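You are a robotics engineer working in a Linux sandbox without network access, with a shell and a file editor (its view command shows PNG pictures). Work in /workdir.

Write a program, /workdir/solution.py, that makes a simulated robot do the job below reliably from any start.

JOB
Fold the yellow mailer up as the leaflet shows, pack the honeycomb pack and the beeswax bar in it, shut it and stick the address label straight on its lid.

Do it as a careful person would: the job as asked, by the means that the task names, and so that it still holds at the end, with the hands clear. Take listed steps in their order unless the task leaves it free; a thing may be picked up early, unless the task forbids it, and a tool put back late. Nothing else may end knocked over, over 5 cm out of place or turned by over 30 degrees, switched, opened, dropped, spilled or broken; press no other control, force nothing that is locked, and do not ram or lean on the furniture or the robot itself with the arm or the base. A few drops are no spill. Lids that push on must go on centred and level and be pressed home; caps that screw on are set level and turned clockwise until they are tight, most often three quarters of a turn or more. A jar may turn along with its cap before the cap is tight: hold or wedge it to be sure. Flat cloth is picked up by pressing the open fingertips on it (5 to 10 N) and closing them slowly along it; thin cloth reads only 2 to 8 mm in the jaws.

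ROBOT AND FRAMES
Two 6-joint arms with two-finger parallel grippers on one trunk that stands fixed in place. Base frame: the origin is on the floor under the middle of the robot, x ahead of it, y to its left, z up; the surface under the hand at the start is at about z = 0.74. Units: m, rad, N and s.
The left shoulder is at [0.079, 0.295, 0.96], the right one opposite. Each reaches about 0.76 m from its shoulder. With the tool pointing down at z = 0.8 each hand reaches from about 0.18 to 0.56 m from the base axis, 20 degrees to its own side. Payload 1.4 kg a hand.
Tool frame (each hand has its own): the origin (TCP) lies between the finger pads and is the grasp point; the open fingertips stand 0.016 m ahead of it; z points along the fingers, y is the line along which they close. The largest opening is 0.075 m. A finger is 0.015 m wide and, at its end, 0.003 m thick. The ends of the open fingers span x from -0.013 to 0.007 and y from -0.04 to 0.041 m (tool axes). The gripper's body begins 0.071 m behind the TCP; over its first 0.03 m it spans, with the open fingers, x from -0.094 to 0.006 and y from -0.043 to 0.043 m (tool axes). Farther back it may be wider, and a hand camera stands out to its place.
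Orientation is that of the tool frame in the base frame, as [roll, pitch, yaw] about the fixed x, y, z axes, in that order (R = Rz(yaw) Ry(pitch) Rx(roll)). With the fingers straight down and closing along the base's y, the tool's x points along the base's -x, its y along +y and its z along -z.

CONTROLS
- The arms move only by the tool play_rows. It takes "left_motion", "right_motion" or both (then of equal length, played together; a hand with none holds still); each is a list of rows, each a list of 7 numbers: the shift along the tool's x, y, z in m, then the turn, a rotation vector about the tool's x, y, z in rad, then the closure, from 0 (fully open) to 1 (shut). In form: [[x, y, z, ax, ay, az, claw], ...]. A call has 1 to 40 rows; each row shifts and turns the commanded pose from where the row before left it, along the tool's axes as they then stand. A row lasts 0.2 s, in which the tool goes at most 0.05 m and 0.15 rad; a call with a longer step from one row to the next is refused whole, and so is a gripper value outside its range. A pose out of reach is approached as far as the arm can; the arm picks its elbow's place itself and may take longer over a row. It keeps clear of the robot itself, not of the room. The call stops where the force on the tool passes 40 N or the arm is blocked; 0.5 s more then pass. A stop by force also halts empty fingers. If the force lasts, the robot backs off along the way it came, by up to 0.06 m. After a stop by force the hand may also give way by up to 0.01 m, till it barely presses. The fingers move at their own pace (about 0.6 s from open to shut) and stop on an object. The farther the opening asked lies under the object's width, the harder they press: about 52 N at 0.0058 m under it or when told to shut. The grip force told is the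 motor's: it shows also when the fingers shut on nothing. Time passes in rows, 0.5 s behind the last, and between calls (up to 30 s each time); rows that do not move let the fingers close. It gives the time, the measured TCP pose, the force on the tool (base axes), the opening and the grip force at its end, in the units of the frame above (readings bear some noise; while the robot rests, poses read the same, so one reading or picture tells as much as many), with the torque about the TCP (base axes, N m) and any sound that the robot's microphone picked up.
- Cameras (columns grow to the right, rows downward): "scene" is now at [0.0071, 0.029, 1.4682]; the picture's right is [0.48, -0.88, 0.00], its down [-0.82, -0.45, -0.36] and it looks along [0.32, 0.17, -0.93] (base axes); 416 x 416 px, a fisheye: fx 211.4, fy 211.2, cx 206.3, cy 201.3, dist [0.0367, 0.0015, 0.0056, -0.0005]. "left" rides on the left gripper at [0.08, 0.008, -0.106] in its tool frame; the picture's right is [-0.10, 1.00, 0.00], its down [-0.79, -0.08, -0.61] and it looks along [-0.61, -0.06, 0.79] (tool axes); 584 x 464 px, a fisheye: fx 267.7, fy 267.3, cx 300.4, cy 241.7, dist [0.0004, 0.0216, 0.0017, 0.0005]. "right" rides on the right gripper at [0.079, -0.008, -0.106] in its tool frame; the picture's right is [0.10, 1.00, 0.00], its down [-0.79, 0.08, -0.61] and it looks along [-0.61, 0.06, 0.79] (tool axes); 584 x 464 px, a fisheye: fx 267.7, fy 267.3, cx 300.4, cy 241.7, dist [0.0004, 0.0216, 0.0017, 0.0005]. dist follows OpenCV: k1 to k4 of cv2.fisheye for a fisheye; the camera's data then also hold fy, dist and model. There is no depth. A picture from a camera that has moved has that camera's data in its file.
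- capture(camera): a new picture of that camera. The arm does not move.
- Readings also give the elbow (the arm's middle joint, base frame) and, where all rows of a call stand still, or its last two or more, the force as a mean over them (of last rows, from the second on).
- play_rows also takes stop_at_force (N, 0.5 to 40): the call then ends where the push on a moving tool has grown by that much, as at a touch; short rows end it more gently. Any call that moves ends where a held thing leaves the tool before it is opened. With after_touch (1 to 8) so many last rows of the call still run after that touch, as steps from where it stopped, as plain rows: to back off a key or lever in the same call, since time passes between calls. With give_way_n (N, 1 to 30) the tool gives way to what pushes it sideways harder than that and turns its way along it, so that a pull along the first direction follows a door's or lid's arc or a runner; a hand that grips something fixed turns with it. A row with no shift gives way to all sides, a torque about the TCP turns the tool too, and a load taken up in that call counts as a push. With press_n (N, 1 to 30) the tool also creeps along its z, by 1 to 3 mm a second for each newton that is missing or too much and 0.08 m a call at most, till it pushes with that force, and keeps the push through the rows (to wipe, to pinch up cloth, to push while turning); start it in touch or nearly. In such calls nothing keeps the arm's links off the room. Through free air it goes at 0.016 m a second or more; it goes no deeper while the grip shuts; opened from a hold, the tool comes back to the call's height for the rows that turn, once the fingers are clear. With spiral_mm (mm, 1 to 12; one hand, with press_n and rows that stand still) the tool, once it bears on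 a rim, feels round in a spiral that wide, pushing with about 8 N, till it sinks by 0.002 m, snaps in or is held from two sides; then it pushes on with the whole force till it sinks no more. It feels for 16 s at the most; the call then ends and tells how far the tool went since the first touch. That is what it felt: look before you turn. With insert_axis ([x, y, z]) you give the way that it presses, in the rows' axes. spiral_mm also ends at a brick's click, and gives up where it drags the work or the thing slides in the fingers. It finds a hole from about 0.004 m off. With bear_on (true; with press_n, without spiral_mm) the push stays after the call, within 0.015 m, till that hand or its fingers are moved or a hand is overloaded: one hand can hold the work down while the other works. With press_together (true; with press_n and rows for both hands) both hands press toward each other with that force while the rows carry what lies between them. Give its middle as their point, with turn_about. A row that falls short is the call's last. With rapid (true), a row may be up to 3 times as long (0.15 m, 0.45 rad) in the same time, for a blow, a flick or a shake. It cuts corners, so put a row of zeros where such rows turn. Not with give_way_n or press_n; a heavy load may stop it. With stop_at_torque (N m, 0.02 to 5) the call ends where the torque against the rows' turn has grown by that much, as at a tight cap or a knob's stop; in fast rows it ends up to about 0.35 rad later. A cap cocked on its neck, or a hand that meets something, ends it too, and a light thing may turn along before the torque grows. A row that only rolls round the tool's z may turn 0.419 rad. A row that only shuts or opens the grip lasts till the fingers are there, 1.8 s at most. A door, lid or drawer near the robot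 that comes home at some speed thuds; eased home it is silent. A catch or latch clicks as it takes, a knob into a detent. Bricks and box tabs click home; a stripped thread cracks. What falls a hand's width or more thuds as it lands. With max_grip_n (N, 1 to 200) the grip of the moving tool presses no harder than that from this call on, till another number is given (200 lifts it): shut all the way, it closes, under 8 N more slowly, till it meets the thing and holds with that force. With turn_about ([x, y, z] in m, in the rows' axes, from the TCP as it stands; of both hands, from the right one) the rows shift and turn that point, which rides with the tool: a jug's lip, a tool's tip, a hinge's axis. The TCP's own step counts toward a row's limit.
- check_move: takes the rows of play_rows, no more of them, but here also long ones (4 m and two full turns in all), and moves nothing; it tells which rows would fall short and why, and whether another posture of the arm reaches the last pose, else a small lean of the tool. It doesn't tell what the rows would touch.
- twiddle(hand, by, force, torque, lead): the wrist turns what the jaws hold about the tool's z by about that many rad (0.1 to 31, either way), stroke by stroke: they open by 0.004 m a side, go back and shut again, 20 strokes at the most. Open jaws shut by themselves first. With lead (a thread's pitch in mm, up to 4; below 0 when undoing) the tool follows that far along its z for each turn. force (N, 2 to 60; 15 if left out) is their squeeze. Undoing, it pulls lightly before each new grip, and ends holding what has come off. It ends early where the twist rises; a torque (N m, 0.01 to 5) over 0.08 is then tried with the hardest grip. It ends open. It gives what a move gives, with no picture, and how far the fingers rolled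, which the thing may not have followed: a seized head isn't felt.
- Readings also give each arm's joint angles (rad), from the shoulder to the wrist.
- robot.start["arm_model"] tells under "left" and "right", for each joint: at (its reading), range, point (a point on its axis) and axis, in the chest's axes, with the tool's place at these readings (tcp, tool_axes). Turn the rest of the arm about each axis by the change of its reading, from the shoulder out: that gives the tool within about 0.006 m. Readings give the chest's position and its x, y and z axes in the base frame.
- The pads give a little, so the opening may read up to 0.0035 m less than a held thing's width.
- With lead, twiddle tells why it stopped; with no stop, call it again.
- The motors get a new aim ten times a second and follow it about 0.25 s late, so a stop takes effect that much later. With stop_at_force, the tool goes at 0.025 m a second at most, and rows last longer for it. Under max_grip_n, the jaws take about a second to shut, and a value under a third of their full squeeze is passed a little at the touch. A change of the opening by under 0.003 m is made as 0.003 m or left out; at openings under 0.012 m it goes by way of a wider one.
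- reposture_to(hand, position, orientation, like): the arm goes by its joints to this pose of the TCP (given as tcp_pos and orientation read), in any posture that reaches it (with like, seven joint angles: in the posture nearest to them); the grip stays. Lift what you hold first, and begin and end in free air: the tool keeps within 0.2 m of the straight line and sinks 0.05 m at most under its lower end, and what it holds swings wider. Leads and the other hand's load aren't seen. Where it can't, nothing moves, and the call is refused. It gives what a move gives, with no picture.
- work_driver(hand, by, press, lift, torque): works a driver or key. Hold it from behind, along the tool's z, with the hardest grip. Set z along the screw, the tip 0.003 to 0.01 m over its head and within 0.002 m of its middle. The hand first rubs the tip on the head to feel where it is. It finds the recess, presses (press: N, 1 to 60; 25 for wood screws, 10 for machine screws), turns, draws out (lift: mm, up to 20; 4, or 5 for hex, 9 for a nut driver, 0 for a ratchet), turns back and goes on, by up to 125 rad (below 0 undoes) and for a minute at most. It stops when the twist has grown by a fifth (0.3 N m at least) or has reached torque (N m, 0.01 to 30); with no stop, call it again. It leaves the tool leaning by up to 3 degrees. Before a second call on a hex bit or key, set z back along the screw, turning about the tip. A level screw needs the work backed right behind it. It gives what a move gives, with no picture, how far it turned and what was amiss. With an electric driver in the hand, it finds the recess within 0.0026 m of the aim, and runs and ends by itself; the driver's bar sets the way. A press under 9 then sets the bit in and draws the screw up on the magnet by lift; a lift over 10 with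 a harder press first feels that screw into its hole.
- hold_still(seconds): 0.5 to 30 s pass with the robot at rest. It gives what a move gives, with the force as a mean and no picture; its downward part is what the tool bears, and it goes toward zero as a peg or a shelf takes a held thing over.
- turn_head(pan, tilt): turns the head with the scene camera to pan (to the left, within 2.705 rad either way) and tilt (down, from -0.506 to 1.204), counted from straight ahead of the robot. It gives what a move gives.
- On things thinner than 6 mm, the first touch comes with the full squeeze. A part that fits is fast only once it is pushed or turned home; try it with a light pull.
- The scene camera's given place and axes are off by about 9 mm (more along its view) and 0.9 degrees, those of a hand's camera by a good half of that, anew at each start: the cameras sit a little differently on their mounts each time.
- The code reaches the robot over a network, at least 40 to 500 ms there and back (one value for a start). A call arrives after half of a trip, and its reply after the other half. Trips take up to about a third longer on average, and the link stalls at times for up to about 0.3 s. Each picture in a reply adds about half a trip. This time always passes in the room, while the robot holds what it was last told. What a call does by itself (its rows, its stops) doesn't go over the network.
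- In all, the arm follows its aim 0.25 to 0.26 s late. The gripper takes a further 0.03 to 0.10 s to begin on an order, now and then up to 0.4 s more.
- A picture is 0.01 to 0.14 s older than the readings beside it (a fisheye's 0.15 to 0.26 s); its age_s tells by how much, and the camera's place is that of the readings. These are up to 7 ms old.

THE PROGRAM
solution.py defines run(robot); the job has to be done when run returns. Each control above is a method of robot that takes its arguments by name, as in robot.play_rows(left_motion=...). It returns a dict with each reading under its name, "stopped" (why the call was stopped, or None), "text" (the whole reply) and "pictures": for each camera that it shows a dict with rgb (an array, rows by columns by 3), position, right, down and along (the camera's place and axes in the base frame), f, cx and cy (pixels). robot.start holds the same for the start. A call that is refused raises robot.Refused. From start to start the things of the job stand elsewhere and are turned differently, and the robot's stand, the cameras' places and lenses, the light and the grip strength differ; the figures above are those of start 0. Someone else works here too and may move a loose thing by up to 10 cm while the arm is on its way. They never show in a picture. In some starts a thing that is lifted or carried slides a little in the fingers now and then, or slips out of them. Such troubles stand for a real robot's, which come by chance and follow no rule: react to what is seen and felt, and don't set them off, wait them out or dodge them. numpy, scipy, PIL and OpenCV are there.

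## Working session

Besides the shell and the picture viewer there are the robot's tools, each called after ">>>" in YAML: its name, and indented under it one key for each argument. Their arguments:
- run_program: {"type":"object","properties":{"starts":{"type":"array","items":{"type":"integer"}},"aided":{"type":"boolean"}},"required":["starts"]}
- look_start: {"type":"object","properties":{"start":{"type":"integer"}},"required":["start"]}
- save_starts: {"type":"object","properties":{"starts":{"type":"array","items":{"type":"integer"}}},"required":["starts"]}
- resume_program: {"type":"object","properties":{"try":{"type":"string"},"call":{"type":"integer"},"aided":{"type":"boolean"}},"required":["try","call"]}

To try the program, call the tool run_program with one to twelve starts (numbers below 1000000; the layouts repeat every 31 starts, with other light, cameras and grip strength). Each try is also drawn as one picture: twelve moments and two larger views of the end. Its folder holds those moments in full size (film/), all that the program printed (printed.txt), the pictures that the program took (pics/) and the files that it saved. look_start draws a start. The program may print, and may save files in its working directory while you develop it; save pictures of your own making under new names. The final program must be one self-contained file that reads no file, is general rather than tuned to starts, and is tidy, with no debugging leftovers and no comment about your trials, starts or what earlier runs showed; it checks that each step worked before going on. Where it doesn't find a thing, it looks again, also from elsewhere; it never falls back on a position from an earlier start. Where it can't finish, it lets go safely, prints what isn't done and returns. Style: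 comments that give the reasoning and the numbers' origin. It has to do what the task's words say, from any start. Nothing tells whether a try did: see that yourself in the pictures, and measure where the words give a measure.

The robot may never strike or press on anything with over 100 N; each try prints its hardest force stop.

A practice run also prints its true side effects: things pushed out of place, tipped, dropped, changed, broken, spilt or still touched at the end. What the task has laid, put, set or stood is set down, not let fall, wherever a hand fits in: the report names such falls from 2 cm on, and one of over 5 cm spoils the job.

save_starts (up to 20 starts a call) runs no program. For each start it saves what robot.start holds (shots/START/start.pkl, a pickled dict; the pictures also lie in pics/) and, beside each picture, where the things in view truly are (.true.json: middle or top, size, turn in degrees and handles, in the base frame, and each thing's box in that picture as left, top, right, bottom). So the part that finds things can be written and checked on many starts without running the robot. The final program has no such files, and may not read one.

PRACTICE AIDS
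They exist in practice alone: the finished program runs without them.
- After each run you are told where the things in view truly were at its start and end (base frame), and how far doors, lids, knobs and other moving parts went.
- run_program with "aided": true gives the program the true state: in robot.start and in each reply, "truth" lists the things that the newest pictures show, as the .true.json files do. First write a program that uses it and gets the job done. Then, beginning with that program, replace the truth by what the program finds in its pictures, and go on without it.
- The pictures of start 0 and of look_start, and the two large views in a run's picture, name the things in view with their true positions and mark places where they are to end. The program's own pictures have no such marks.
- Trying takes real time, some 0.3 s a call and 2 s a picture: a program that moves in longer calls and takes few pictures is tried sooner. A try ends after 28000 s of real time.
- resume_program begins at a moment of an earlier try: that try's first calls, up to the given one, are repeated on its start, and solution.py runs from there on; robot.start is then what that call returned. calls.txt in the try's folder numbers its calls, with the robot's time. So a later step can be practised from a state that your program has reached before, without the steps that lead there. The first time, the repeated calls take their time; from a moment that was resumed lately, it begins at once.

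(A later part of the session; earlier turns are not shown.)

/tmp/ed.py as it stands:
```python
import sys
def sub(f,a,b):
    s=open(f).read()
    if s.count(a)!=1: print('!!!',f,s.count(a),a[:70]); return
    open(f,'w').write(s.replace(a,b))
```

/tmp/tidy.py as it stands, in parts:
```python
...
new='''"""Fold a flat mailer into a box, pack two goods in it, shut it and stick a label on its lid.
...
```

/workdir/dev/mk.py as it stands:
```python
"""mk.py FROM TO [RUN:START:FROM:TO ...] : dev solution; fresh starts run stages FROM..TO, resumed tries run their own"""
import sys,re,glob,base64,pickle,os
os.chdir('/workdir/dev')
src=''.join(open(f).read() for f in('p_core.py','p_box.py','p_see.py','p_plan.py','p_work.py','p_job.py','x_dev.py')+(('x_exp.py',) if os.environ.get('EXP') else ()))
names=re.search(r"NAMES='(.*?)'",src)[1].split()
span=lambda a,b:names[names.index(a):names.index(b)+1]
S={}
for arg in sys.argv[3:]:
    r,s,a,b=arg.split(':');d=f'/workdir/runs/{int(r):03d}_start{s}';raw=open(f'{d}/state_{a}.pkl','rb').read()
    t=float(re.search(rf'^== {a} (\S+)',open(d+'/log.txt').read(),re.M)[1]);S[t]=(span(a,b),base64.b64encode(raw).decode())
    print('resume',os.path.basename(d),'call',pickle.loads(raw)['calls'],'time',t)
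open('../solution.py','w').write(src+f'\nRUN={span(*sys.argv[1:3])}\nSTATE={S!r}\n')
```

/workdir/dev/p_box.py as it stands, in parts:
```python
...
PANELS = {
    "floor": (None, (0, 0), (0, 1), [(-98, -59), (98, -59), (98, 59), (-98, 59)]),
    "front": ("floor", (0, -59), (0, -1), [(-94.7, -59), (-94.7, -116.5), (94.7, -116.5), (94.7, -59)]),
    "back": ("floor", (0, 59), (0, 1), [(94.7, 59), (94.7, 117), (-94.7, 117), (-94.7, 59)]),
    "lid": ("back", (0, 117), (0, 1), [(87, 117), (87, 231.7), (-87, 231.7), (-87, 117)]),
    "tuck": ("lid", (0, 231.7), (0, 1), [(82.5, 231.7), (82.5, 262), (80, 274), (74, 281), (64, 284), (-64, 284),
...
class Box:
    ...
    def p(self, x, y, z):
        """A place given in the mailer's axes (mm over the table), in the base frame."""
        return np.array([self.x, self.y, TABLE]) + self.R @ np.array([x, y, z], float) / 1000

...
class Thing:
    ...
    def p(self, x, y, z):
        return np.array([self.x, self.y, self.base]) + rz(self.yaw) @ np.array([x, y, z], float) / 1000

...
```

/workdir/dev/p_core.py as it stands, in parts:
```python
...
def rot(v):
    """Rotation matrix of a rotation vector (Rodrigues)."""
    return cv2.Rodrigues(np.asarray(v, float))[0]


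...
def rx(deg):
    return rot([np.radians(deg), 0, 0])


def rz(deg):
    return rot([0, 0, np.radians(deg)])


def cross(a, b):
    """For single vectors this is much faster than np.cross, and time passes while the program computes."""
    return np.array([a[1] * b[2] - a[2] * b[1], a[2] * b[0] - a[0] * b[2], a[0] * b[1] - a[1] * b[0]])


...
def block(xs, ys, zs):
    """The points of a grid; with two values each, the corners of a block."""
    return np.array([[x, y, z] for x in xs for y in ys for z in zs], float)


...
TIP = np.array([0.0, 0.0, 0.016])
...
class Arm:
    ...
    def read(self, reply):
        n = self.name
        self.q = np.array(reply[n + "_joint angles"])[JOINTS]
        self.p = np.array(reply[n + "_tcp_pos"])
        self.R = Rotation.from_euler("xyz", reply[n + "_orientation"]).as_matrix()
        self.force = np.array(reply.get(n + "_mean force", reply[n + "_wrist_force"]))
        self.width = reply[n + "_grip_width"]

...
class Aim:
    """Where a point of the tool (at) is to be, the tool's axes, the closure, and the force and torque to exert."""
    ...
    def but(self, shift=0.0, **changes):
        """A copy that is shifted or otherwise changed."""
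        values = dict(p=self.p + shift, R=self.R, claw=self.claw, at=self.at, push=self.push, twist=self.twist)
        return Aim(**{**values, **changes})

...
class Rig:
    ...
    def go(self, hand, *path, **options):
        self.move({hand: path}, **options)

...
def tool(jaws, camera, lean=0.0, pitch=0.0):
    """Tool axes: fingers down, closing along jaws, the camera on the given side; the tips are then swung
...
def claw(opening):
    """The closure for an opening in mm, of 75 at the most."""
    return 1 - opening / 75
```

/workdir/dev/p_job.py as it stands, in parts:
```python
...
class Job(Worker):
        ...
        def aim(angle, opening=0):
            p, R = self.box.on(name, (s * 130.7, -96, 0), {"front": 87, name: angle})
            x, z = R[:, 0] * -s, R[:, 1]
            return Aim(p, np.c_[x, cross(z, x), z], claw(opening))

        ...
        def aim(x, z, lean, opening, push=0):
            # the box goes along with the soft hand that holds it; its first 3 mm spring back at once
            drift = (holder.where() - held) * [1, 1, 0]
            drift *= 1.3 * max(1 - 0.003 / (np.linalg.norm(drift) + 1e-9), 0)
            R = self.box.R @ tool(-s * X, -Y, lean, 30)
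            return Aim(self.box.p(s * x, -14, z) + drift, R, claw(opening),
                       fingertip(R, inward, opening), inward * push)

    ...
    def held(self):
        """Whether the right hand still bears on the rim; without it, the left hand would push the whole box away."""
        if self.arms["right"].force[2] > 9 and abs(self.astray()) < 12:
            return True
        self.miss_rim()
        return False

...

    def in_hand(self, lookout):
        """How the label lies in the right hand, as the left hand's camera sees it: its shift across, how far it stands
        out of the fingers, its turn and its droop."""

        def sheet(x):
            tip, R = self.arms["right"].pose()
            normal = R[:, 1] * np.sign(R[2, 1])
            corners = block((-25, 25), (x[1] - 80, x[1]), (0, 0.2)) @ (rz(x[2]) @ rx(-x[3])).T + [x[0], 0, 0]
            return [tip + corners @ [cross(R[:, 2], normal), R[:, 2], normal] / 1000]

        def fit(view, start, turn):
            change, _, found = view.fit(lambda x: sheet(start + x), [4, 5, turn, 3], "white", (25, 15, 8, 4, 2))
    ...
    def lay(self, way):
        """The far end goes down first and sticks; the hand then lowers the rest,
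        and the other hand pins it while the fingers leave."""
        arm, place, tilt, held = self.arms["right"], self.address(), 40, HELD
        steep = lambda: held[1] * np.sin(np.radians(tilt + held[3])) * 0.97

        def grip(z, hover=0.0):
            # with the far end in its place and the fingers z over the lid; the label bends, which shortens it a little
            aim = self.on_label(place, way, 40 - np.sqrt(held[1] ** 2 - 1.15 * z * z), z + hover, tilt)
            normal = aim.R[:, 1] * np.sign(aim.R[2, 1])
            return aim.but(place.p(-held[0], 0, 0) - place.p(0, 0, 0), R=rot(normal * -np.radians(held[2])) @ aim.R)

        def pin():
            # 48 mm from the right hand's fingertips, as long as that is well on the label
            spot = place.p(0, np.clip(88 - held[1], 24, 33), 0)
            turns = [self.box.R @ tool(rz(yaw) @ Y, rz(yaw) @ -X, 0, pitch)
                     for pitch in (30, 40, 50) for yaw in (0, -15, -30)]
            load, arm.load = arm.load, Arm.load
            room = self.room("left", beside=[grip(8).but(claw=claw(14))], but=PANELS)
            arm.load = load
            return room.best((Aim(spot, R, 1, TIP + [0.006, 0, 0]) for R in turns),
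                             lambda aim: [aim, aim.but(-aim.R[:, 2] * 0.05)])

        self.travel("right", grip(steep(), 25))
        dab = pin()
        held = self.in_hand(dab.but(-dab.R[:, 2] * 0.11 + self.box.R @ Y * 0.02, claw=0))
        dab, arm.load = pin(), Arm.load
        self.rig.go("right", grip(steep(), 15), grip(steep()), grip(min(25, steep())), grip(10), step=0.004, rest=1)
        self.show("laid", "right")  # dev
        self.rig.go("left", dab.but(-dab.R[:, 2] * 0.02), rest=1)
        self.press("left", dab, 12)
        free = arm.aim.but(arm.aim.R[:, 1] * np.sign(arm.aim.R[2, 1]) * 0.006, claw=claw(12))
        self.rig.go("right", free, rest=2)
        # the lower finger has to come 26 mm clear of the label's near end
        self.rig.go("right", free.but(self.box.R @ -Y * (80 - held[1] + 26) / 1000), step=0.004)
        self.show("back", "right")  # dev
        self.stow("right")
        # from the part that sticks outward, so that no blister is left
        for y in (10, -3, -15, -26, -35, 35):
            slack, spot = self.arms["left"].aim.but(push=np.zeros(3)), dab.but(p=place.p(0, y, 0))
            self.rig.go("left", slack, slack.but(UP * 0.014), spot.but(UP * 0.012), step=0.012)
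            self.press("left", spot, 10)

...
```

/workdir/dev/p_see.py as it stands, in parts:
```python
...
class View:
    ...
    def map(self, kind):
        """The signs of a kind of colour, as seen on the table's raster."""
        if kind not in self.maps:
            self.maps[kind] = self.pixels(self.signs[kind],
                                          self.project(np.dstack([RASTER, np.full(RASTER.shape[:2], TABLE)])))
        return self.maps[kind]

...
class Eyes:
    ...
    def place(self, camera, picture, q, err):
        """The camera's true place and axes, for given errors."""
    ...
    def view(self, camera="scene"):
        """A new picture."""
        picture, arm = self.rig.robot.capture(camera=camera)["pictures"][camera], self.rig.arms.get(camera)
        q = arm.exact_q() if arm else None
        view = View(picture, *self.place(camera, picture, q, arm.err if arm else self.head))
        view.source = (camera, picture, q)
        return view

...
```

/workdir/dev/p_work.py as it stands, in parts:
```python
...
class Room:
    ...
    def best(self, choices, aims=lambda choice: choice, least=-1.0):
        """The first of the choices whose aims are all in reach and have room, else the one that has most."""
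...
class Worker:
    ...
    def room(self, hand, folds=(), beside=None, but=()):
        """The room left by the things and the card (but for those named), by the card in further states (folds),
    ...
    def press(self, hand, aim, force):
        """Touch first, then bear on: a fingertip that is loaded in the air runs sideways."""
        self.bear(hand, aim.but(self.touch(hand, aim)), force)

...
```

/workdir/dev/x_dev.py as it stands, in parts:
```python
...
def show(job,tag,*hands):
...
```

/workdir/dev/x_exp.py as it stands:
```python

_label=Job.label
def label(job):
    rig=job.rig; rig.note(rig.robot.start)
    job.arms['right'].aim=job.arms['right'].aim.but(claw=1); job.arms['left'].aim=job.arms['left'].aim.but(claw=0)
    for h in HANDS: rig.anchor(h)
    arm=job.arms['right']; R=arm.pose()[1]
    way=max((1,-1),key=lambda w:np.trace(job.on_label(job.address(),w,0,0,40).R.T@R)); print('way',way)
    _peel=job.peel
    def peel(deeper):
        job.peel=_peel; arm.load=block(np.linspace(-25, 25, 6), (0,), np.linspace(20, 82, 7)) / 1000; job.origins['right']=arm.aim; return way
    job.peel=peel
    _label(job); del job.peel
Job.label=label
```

View /workdir/dev/v.png

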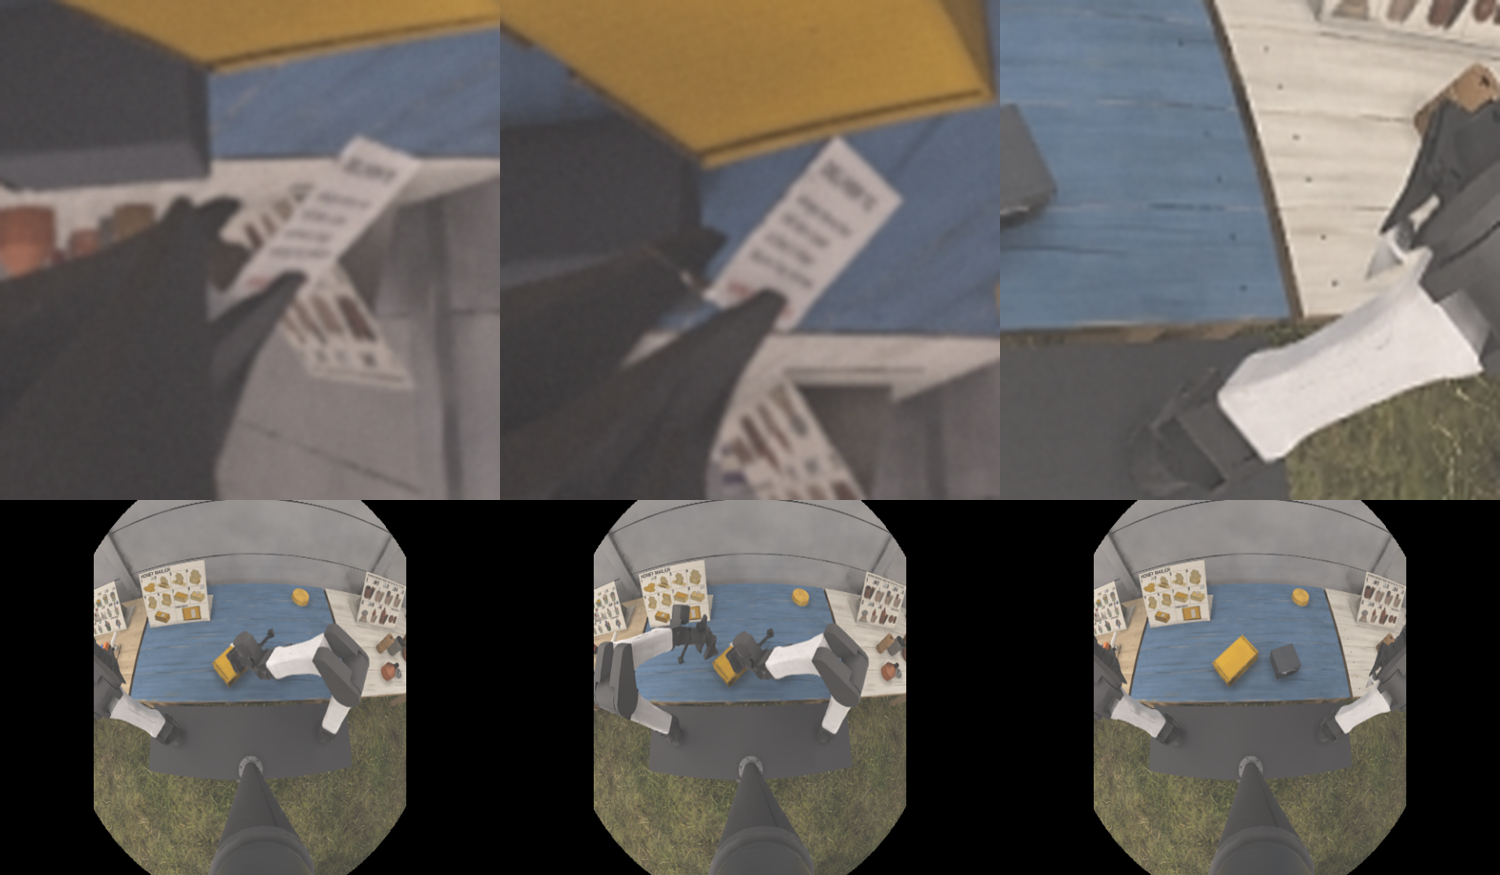

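```bash
cd /workdir; grep -h -B1 -E "^[0-9]+ peeled r:" runs/0[5-8]*/log.txt | grep -v '^--' | sed -E 's/^[0-9]+ (shut|peeled) r:\[[^]]*\] lag\[[^]]*\] F\[[^]]*\]//' | cut -c1-14 | sed -E 's/ g([0-9])[0-9] ?.*/ g\1x/' | paste - - | sort | uniq -c | sort -rn | head -20; grep -h -E "^peel " runs/0[5-8]*/log.txt | sort | uniq -c; grep -n -A8 "^peel" runs/074_start2000/log.txt | cut -c1-170
```

```text
     19  w0.3 g5x	 w0.3 g5x
      7 	
      5  w0.4 g1x	 w0.4 g1x
      5  w0.2 g5x	 w0.2 g5x
      4  w0.4 g5x	 w0.4 g5x
      3  w0.5 g1x	 w0.5 g1x
      3  w0.0 g4x	 w0.0 g4x
      2  w0.5 g8	 w0.5 g8
      2  w0.3 g6x	 w0.3 g6x
      1 24 hard r:[ 55	 w0.5 g1x
      1  w0.8 g1	
      1  w0.7 g7 M(0,-	 w0.7 g8 M(0,-
      1  w0.7 g2 M(-1,	 w0.3 g2 M(-1,
      1  w0.7 g2	
      1  w0.7 g1 M(-1,	 M(-1,-2,0)
      1  w0.6 g7 M(-0,	 w0.6 g7 M(-0,
      1  w0.6 g6	 w0.6 g7
      1  w0.6 g4 M(-1,	 w0.6 g4 M(-1,
      1  w0.6 g4 M(-0,	 w0.6 g4 M(-0,
      1  w0.6 g3 M(-2,	 w0.6 g4 M(-2,
      5 peel (1, 45)
     20 peel -1 45
      4 peel -1 50
      1 peel -1 55
      1 peel -1 60
      2 peel -1 65
     45 peel 1 45
      2 peel 1 50
     13 peel 1 55
     10 peel 1 60
      3 peel 1 65
378:peel 1 45
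379-lag 0.6
380-  spot right label (540,-223,258) score0.94 found1.00 err(-0.0,-1.4,0.3)
381-384 shut r:[298.2 -97.6  84.8] lag[ 0.1 -0.4 -4.7] F[-0.4  0.1  0.4] w0.6 g1
382-385 peeled r:[ 290.1 -101.4  162.3] lag[ 0.1  1.6 -3.2] F[ 0.7  1.5 -1. ]
383-lag 4.8
384-lag 2.9
385-  held [ 0.  60.8  0.   4.7] found0.64 [414.3  54.  854.9] ([0.415, 0.054, 0.854], -48.4, 44)
386-388 laid r:[ 23.4 -17.6  70.4] lag[ 2.4  2.2 -0.6] F[ 0.1 -0.9  1.5] M(-0,-2,-0)
```

```bash
cd /workdir/dev; cat > /tmp/e85.py <<'E'
exec(open('/tmp/ed.py').read())
f='p_job.py'
sub(f,'''    def in_hand(self, lookout):
        """How the label lies in the right hand, as the left hand's camera sees it: its shift across, how far it stands
        out of the fingers, its turn and its droop."""
''','''    def in_hand(self, lookout, propped):
        """How the label lies in the right hand, as the left hand's camera sees it: its shift across, how far it stands
        out of the fingers, its turn and its droop."""
''')
sub(f,'''            corners = block((-25, 25), (x[1] - 80, x[1]), (0, 0.2)) @ (rz(x[2]) @ rx(-x[3])).T + [x[0], 0, 0]
            return [tip + corners @ [cross(R[:, 2], normal), R[:, 2], normal] / 1000]
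''','''            corners = block((-25, 25), (x[1] - 80, x[1]), (0, 0.2)) @ (rz(x[2]) @ rx(-x[3])).T + [x[0], 0, propped / 2]
            return [tip + corners @ [cross(R[:, 2], normal), R[:, 2], normal] / 1000]
''')
sub(f,'''        steep = lambda: held[1] * np.sin(np.radians(tilt + held[3])) * 0.97
''','''        steep = lambda: held[1] * np.sin(np.radians(tilt + held[3])) * 0.97
        # If the label's end has bent across the jaws, it props them open by so many mm, and the rest lies along the
        # upper finger. To squeeze harder would crumple it, so it is laid as it is.
        propped = arm.width * 1000
''')
sub(f,'''            return aim.but(place.p(-held[0], 0, 0) - place.p(0, 0, 0), R=rot(normal * -np.radians(held[2])) @ aim.R)
''','''            return aim.but(place.p(-held[0], 0, 0) - place.p(0, 0, 0) - normal * propped / 2000,
                           R=rot(normal * -np.radians(held[2])) @ aim.R)
''')
sub(f,'''            room = self.room("left", beside=[grip(8).but(claw=claw(14))], but=PANELS)
''','''            room = self.room("left", beside=[grip(low() - 2).but(claw=claw(propped + 14))], but=PANELS)
''')
sub(f,'''        propped = arm.width * 1000
''','''        propped = arm.width * 1000
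        # the upper fingertip comes down to 10 mm over the lid, or till the lower one is 4 mm over it
        low = lambda: np.clip(4 + propped * np.cos(np.radians(tilt)), 10, steep())
''')
sub(f,'''self.box.R @ Y * 0.02, claw=0))
        dab, arm.load''','''self.box.R @ Y * 0.02, claw=0), propped)
        dab, arm.load''')
sub(f,'''        self.rig.go("right", grip(steep(), 15), grip(steep()), grip(min(25, steep())), grip(10), step=0.004, rest=1)
''','''        self.rig.go("right", grip(steep(), 15), *map(grip, np.linspace(steep(), low(), 3)), step=0.004, rest=1)
''')
sub(f,'''* 0.006, claw=claw(12))''','''* 0.006, claw=claw(propped + 12))''')
sub(f,'''        self.show("laid", "right")  # dev
''','''        self.show("laid", "right"); PICS and self.eyes.view("left")  # dev
''')
sub(f,'''        self.rig.go("right", free, rest=2)
''','''        self.rig.go("right", free, rest=2)
        self.show("free", "right"); PICS and self.eyes.view("left")  # dev
''')
sub(f,'''        self.show("back", "right")  # dev
''','''        self.show("back", "right"); PICS and self.eyes.view("left")  # dev
''')
E
python3 /tmp/e85.py; echo 'PICS=False' >> x_dev.py; echo 'PICS=True' >> x_exp.py;  mv /tmp/900_start3139 /workdir/runs/; EXP=1 python3 mk.py find bring 900:3139:label:label; mv /workdir/runs/900_start3139 /tmp/
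```

```text
resume 900_start3139 call 538 time 1270.6
```

>>> resume_program:
  try: "083_start3139"
  call: 538
  aided: true

```text
start 3139: the program ran to its end; ended at 1350 s after 47 calls; force stops 0; side effects: none; picture: runs/087_start3139/film.png
truly, at the start (base frame, m): yellow mailer middle [0.393, 0.112, 0.741], turned 117.0 degrees; honeycomb pack middle [0.553, 0.401, 0.753], turned 6.0 degrees; yellow mailer inside top [0.39, 0.111, 0.743], turned 117.0 degrees; beeswax bar middle [0.4, 0.381, 0.75], turned -61.0 degrees; address label middle [0.326, -0.194, 0.815], turned -73.0 degrees; yellow mailer left lid wing middle [0.285, -0.063, 0.741], turned to 0.0 degrees (shut 90.0, open 0.0); yellow mailer lid middle [0.238, 0.034, 0.741], turned to -0.0 degrees (shut 90.0, open 0.0); yellow mailer left back ear middle [0.37, -0.035, 0.741], turned to 0.0 degrees (shut 90.0, open 0.0); yellow mailer tuck flap middle [0.164, -0.003, 0.741], turned to -0.0 degrees (shut 90.0, open 0.0); yellow mailer back wall middle [0.315, 0.073, 0.741], turned to -0.0 degrees (shut 90.0, open 0.0); label feeder middle [0.367, -0.182, 0.777], turned -73.0 degrees; yellow mailer right lid wing middle [0.188, 0.13, 0.741], turned to 0.0 degrees (shut 90.0, open 0.0); yellow mailer left outer wall middle [0.451, -0.002, 0.741], turned to -0.0 degrees (shut 90.0, open 0.0); yellow mailer left wall top middle [0.465, -0.03, 0.741], turned to 0.0 degrees (shut 90.0, open 0.0); yellow mailer right back ear middle [0.262, 0.181, 0.741], turned to 0.0 degrees (shut 90.0, open 0.0); yellow mailer left inner wall middle [0.48, -0.059, 0.741], turned to 0.0 degrees (shut 90.0, open 0.0)
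truly, at the end (base frame, m): yellow mailer middle [0.382, 0.067, 0.741], turned -48.0 degrees; address label middle [0.447, -0.072, 0.74], turned -83.0 degrees; label feeder middle [0.367, -0.182, 0.777], turned -73.0 degrees; yellow mailer left wall top middle [0.318, 0.137, 0.8], turned to 89.2 degrees (shut 90.0, open 0.0); yellow mailer left back ear middle [0.342, 0.159, 0.769], turned to 89.5 degrees (shut 90.0, open 0.0); yellow mailer left outer wall middle [0.316, 0.14, 0.771], turned to 89.5 degrees (shut 90.0, open 0.0)
truly, parts that move: yellow mailer left lid wing turns from 90 (shut) to 0 (open) degrees: 0 at the start, 0 to 95.9 on the way, 95.9 at the end; yellow mailer lid turns from 90 (shut) to 0 (open) degrees: -0 at the start, -0 to 91.2 on the way, 91.2 at the end; yellow mailer left back ear turns from 90 (shut) to 0 (open) degrees: 0 at the start, 0 to 89.5 on the way, 89.5 at the end; yellow mailer tuck flap turns from 90 (shut) to 0 (open) degrees: -0 at the start, -0 to 89.6 on the way, 88.3 at the end; yellow mailer back wall turns from 90 (shut) to 0 (open) degrees: -0 at the start, -0 to 91.2 on the way, 91.1 at the end; yellow mailer right lid wing turns from 90 (shut) to 0 (open) degrees: 0 at the start, 0 to 96.4 on the way, 96.3 at the end; yellow mailer left outer wall turns from 90 (shut) to 0 (open) degrees: -0 at the start, -0 to 89.5 on the way, 89.5 at the end; yellow mailer left wall top turns from 90 (shut) to 0 (open) degrees: 0 at the start, 0 to 89.3 on the way, 89.2 at the end
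```

```bash
cd /workdir; d=$(ls -d runs/08[5-9]_start3139 | tail -1); cat $d/log.txt | cut -c1-230; ls $d/pics/*.png
```

```text
== label 263.2 538 0
way 1
lag 0.9
tight left 0.73
lag 1.4
fits [(array([-1.5, 76.9, -0.5,  2.8]), np.float64(0.28)), (array([-2. , 76.7, -2.6,  3.3]), np.float64(0.31)), (array([-0.9, 41.6,  0.2,  2.9]), np.float64(0.38)), (array([-0.9, 41.7,  0.3,  2.8]), np.float64(0.38))]
  held [-0.9 41.6  0.2  2.9] found0.38 [400.4  49.2 869.9] ([0.4024, 0.0477, 0.861], -47.3, 41)
lag 1.7
fits [(array([-0.3, 68.5, -0.2,  1.8]), np.float64(0.55)), (array([-0.4, 68.5, -0.4,  1.9]), np.float64(0.55)), (array([-0.3, 41.4, -0.6,  2.1]), np.float64(0.62)), (array([-0.3, 41.4, -0.9,  2.2]), np.float64(0.62))]
  held [-0.3 41.4 -0.6  2.1] found0.62 [400.5  48.5 870. ] ([0.4024, 0.0477, 0.861], -47.3, 41)
tight left 0.26
5 laid r:[20.9 -1.5 74.2] lag[-0.1 -0.8 -0.9] F[ 0.8 -0.3  1.2] w26.4 g8 front=89 back=91 lid=90 tuck=90 Lw=96 Lo=90 Lt=89 Rfe=90 Rw=96 Ro=90 Rt=90 Ri=89
8 touch l:[26.5 33.  60.2] lag[5.5 0.  7.2] F[0.  0.5 4.3] w0.0 g39
9 press l:[17.2 33.  55.6] lag[-3.8 -0.  -3.1] F[ 2.4  0.5 11.4] w0.0 g39
10 free r:[22.   2.4 78. ] lag[ 1.  -0.8 -1.7] F[-0.1 -0.3 -2.4]
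11 back r:[ 20.9 -61.9  76.9] lag[-0.1 -0.5 -2.8] F[-0.2  1.4 -2. ] Lbe=90
lag 2.0
15 touch l:[25.4 11.5 57.3] lag[4.4 1.5 4.3] F[-0.5  0.   3.9] w0.0 g39
16 press l:[19.1  7.9 54.8] lag[-1.9 -2.1 -1.2] F[ 1.6  1.1 10.1] w0.0 g39
19 touch l:[25.  -1.8 56.7] lag[4.  1.2 3.7] F[0.8 0.7 3.7] w0.0 g39
20 press l:[19.4 -3.9 54.3] lag[-1.6 -0.9 -1.1] F[ 2.2 -0.4  9.9] w0.0 g39
23 touch l:[ 22.1 -14.2  56.5] lag[1.1 0.8 3.5] F[-0.5  0.2  2.6] w0.0 g39
24 press l:[ 20.  -15.7  53.8] lag[-1.  -0.7 -1.3] F[-0.3 -0.2 11.2] w0.0 g39
27 touch l:[ 23.  -24.8  56. ] lag[2.  1.2 3. ] F[ 0.  -0.1  3. ] w0.0 g39
28 press l:[ 19.4 -25.9  53. ] lag[-1.6  0.1 -1.5] F[ 0.4 -0.5 11.5] w0.0 g40
31 touch l:[ 22.7 -34.7  55.9] lag[1.7 0.3 2.9] F[-0.7  0.5  2.4] w0.0 g39
32 press l:[ 19.8 -33.7  53.1] lag[-1.2  1.3 -1.3] F[ 1.1 -0.1  9.3] w0.0 g39
35 touch l:[24.9 37.3 58.6] lag[3.9 2.3 5.6] F[ 0.4 -0.1  3.1] w0.0 g39
36 press l:[19.7 34.1 56.2] lag[-1.3 -0.9 -1. ] F[1.3 0.1 9.5] w0.0 g39
lag 2.7
  look (390,67,-48) err(1.0,1.2,0.4) found0.72 moved(-1,-1,-1) Lfe90/0 Li90/0 Rbe90/0
  spot scene feeder (375,-177,107) score0.86 found0.95 err(1.6,5.4,0.6)
  spot scene label (428,-78,-2) score0.40 found0.35 err(-25.8,-5.8,81.4)
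FAILED Unfinished('the label does not lie straight in its place')

runs/087_start3139/pics/604_scene.png
runs/087_start3139/pics/605_left.png
runs/087_start3139/pics/607_scene.png
runs/087_start3139/pics/608_left.png
runs/087_start3139/pics/610_left.png
runs/087_start3139/pics/616_left.png
runs/087_start3139/pics/618_left.png
runs/087_start3139/pics/647_scene.png
```

```bash
cd /workdir; python3 -c "
from PIL import Image
W=Image.new('RGB',(1500,1000))
d='runs/087_start3139/pics/'
for k,(n,b) in enumerate(((608,(160,60,360,260)),(610,(160,20,360,220)),(616,(130,30,430,330)),(618,(130,30,430,330)))):
    W.paste(Image.open(d+f'{n}_left.png').convert('RGB').crop(b).resize((500,500),Image.LANCZOS),(500*(k%3),500*(k//3)))
W.paste(Image.open(d+'647_scene.png').convert('RGB').crop((150,100,290,240)).resize((500,500),Image.LANCZOS),(500,500))
W.save('dev/v.png')"
```

```text
(no output)
```

View /workdir/dev/v.png

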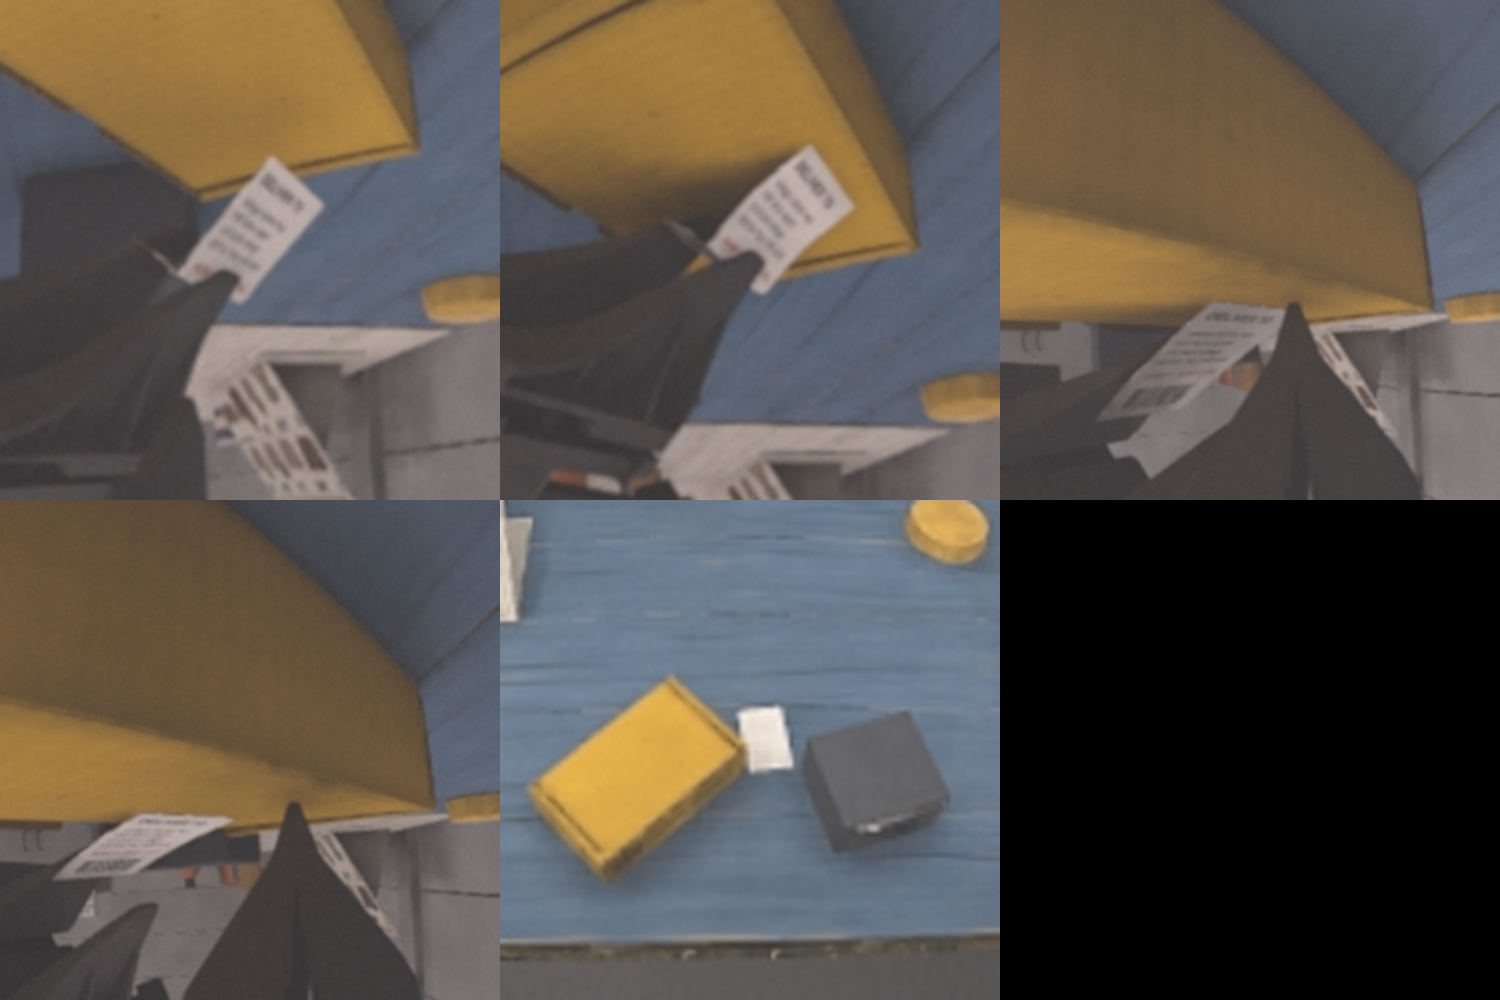

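```bash
cd /workdir/dev; cat > /tmp/e86.py <<'E'
exec(open('/tmp/ed.py').read())
f='p_job.py'
sub(f,'''            # 48 mm from the right hand's fingertips, as long as that is well on the label
            spot = place.p(0, np.clip(88 - held[1], 24, 33), 0)
            turns = [self.box.R @ tool(rz(yaw) @ Y, rz(yaw) @ -X, 0, pitch)
                     for pitch in (30, 40, 50) for yaw in (0, -15, -30)]
''','''            # 16 mm from the far end; the nearer the right hand's fingers are to that, the more this hand leans away
            turns = [self.box.R @ tool(rz(yaw) @ Y, rz(yaw) @ -X, np.clip(1.5 * (held[1] - 57), -25, 0), pitch)
                     for pitch in (30, 40, 50) for yaw in (0, -15, -30)]
''')
sub(f,'''room.best((Aim(spot, R, 1, TIP + [0.006, 0, 0]) for R in turns),''','''room.best((Aim(place.p(0, 24, 0), R, 1, TIP + [0.006, 0, 0]) for R in turns),''')
sub(f,'''        self.press("left", dab, 12)
''','''        self.press("left", dab, 12)
        PICS and self.eyes.view("left")  # dev
''')
E
python3 /tmp/e86.py; mv /tmp/900_start3139 /workdir/runs/; EXP=1 python3 mk.py find bring 900:3139:label:label; mv /workdir/runs/900_start3139 /tmp/
```

```text
resume 900_start3139 call 538 time 1270.6
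```

>>> resume_program:
  try: "083_start3139"
  call: 538
  aided: true

```text
start 3139: the program ran to its end; ended at 1350 s after 48 calls; force stops 0; side effects: none; picture: runs/088_start3139/film.png
truly, at the start (base frame, m): yellow mailer middle [0.393, 0.112, 0.741], turned 117.0 degrees; honeycomb pack middle [0.553, 0.401, 0.753], turned 6.0 degrees; yellow mailer inside top [0.39, 0.111, 0.743], turned 117.0 degrees; beeswax bar middle [0.4, 0.381, 0.75], turned -61.0 degrees; address label middle [0.326, -0.194, 0.815], turned -73.0 degrees; yellow mailer left lid wing middle [0.285, -0.063, 0.741], turned to 0.0 degrees (shut 90.0, open 0.0); yellow mailer lid middle [0.238, 0.034, 0.741], turned to -0.0 degrees (shut 90.0, open 0.0); yellow mailer left back ear middle [0.37, -0.035, 0.741], turned to 0.0 degrees (shut 90.0, open 0.0); yellow mailer tuck flap middle [0.164, -0.003, 0.741], turned to -0.0 degrees (shut 90.0, open 0.0); yellow mailer back wall middle [0.315, 0.073, 0.741], turned to -0.0 degrees (shut 90.0, open 0.0); label feeder middle [0.367, -0.182, 0.777], turned -73.0 degrees; yellow mailer right lid wing middle [0.188, 0.13, 0.741], turned to 0.0 degrees (shut 90.0, open 0.0); yellow mailer left outer wall middle [0.451, -0.002, 0.741], turned to -0.0 degrees (shut 90.0, open 0.0); yellow mailer left wall top middle [0.465, -0.03, 0.741], turned to 0.0 degrees (shut 90.0, open 0.0); yellow mailer right back ear middle [0.262, 0.181, 0.741], turned to 0.0 degrees (shut 90.0, open 0.0); yellow mailer left inner wall middle [0.48, -0.059, 0.741], turned to 0.0 degrees (shut 90.0, open 0.0)
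truly, at the end (base frame, m): address label middle [0.392, 0.046, 0.799], turned -48.0 degrees; label feeder middle [0.367, -0.182, 0.777], turned -73.0 degrees; yellow mailer left wall top middle [0.318, 0.137, 0.8], turned to 89.2 degrees (shut 90.0, open 0.0); yellow mailer left back ear middle [0.342, 0.158, 0.769], turned to 89.5 degrees (shut 90.0, open 0.0)
truly, parts that move: yellow mailer left lid wing turns from 90 (shut) to 0 (open) degrees: 0 at the start, 0 to 95.9 on the way, 95.9 at the end; yellow mailer lid turns from 90 (shut) to 0 (open) degrees: -0 at the start, -0 to 91.2 on the way, 91.2 at the end; yellow mailer left back ear turns from 90 (shut) to 0 (open) degrees: 0 at the start, 0 to 89.5 on the way, 89.5 at the end; yellow mailer tuck flap turns from 90 (shut) to 0 (open) degrees: -0 at the start, -0 to 89.6 on the way, 88.4 at the end; yellow mailer back wall turns from 90 (shut) to 0 (open) degrees: -0 at the start, -0 to 91.3 on the way, 91.1 at the end; yellow mailer right lid wing turns from 90 (shut) to 0 (open) degrees: 0 at the start, 0 to 96.4 on the way, 96.3 at the end; yellow mailer left outer wall turns from 90 (shut) to 0 (open) degrees: -0 at the start, -0 to 89.5 on the way, 89.5 at the end; yellow mailer left wall top turns from 90 (shut) to 0 (open) degrees: 0 at the start, 0 to 89.3 on the way, 89.2 at the end
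```

```bash
cd /workdir; d=$(ls -d runs/08[5-9]_start3139 | tail -1); cat $d/log.txt | cut -c1-200; ls $d/pics/*.png; cat > /tmp/pl.py <<'E'
from PIL import Image
import glob,sys
W=Image.new('RGB',(1200,800))
d=sys.argv[1]+'/pics/'
L=sorted(glob.glob(d+'*_left.png'))[-4:]
for k,(n,b) in enumerate(zip(L,((160,20,360,220),)+((130,30,430,330),)*3)):
    W.paste(Image.open(n).convert('RGB').crop(b).resize((400,400),Image.LANCZOS),(400*(k%3),400*(k//3)))
W.paste(Image.open(sorted(glob.glob(d+'*_scene.png'))[-1]).convert('RGB').crop((150,100,290,240)).resize((400,400),Image.LANCZOS),(400,400))
W.save('/workdir/dev/v.png')
E
python3 /tmp/pl.py $d
```

```text
== label 263.2 538 0
way 1
lag 1.1
tight left 0.73
lag 1.6
fits [(array([-0.9, 75.7, -0.6,  2.2]), np.float64(0.28)), (array([-1. , 75.5, -3.8,  3.5]), np.float64(0.29)), (array([ 0.4, 41.7, -0. ,  2.4]), np.float64(0.38)), (array([ 0.4, 41.7, -0.3,  2.6]), n
  held [ 0.4 41.7 -0.   2.4] found0.38 [401.3  48.8 870.1] ([0.4024, 0.0477, 0.861], -47.3, 41)
lag 2.1
fits [(array([ 0.8, 68.8, -0.6,  1.7]), np.float64(0.57)), (array([ 0.8, 68.8, -1.1,  2. ]), np.float64(0.57)), (array([ 0.7, 41.9, -0.7,  1.7]), np.float64(0.63)), (array([ 0.8, 41.9, -1. ,  1.9]), n
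  held [ 0.7 41.9 -0.7  1.7] found0.63 [401.5  48.5 869.8] ([0.4024, 0.0477, 0.861], -47.3, 41)
tight left 0.36
5 laid r:[20.9 -1.8 74.9] lag[-0.1 -0.4 -0.3] F[-0.6 -0.4  1.6] w26.4 g8 front=89 back=91 lid=90 tuck=90 Lw=96 Lo=90 Lt=89 Rfe=90 Rw=96 Ro=90 Rt=90 Ri=89
8 touch l:[27.5 26.  60.6] lag[6.5 2.  7.6] F[-2.1 -1.2  5.4] w0.0 g39
9 press l:[23.2 31.8 56.3] lag[ 2.2  7.8 -3. ] F[ 2.2  0.5 10.8] w0.0 g39
10 free r:[21.9  1.6 78.7] lag[ 0.9 -0.9 -1. ] F[-0.2  0.4 -3.1] Lbe=90 Li=90
11 back r:[ 20.7 -62.5  77.1] lag[-0.3 -0.9 -2.6] F[-0.3  3.1 -2.7]
lag 1.5
15 touch l:[24.6  9.5 58.4] lag[ 3.6 -0.5  5.4] F[ 0.2 -0.2  5.6] w0.0 g39 M(-1,-2,-1)
16 press l:[19.4  7.9 56.5] lag[-1.6 -2.1 -1. ] F[2.4 0.1 9.1] w0.0 g39 M(-1,-2,-1)
19 touch l:[23.8 -3.5 57.9] lag[ 2.8 -0.5  4.9] F[0.4 0.6 4.3] w0.0 g39 M(-1,-2,-1)
20 press l:[20.3 -4.7 55.9] lag[-0.7 -1.7 -0.8] F[ 0.9 -0.4 10.3] w0.0 g39 M(-1,-2,-1)
23 touch l:[ 23.3 -15.6  57.3] lag[ 2.3 -0.6  4.3] F[-0.8 -0.2  4.4] w0.0 g39 M(-1,-2,-1)
24 press l:[ 19.8 -16.3  55.1] lag[-1.2 -1.3 -1.1] F[ 1.1  0.5 11.1] w0.0 g39 M(-1,-2,-1)
27 touch l:[ 24.1 -26.1  56.9] lag[ 3.1 -0.1  3.9] F[0.2 0.9 2.8] w0.0 g39 M(-1,-2,-1)
28 press l:[ 20.5 -26.6  54.5] lag[-0.5 -0.6 -1. ] F[-1.3 -1.  10.4] w0.0 g39 M(-1,-2,-1)
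31 touch l:[ 23.6 -34.8  56.7] lag[2.6 0.2 3.7] F[-1.2  0.6  3.3] w0.0 g39 M(-1,-2,-1)
32 press l:[ 20.4 -34.2  54.3] lag[-0.6  0.8 -1.1] F[ 0.3 -1.8  9.5] w0.0 g40 M(-1,-2,-1)
35 touch l:[24.6 35.  58.9] lag[ 3.6 -0.   5.9] F[-0.9  0.2  4.9] w0.0 g39 M(-1,-2,-1)
36 press l:[22.5 36.5 56.6] lag[ 1.5  1.5 -1.3] F[2.3 0.7 9.2] w0.0 g39 M(-1,-2,-1)
lag 1.0
  look (388,66,-48) err(0.2,1.9,0.4) found0.80 moved(-1,-3,-1) Lfe90/0 Rbe90/0
  spot scene feeder (374,-177,107) score0.87 found1.00 err(1.4,5.3,0.5)
  spot scene label (395,46,-49) score0.89 found1.00 err(-4.5,-0.2,-0.8)
38 done M(-0,-2,-0)
== DONE 1349.7 586 131
runs/088_start3139/pics/604_scene.png
runs/088_start3139/pics/605_left.png
runs/088_start3139/pics/607_scene.png
runs/088_start3139/pics/608_left.png
runs/088_start3139/pics/610_left.png
runs/088_start3139/pics/615_left.png
runs/088_start3139/pics/617_left.png
runs/088_start3139/pics/619_left.png
runs/088_start3139/pics/648_scene.png
```

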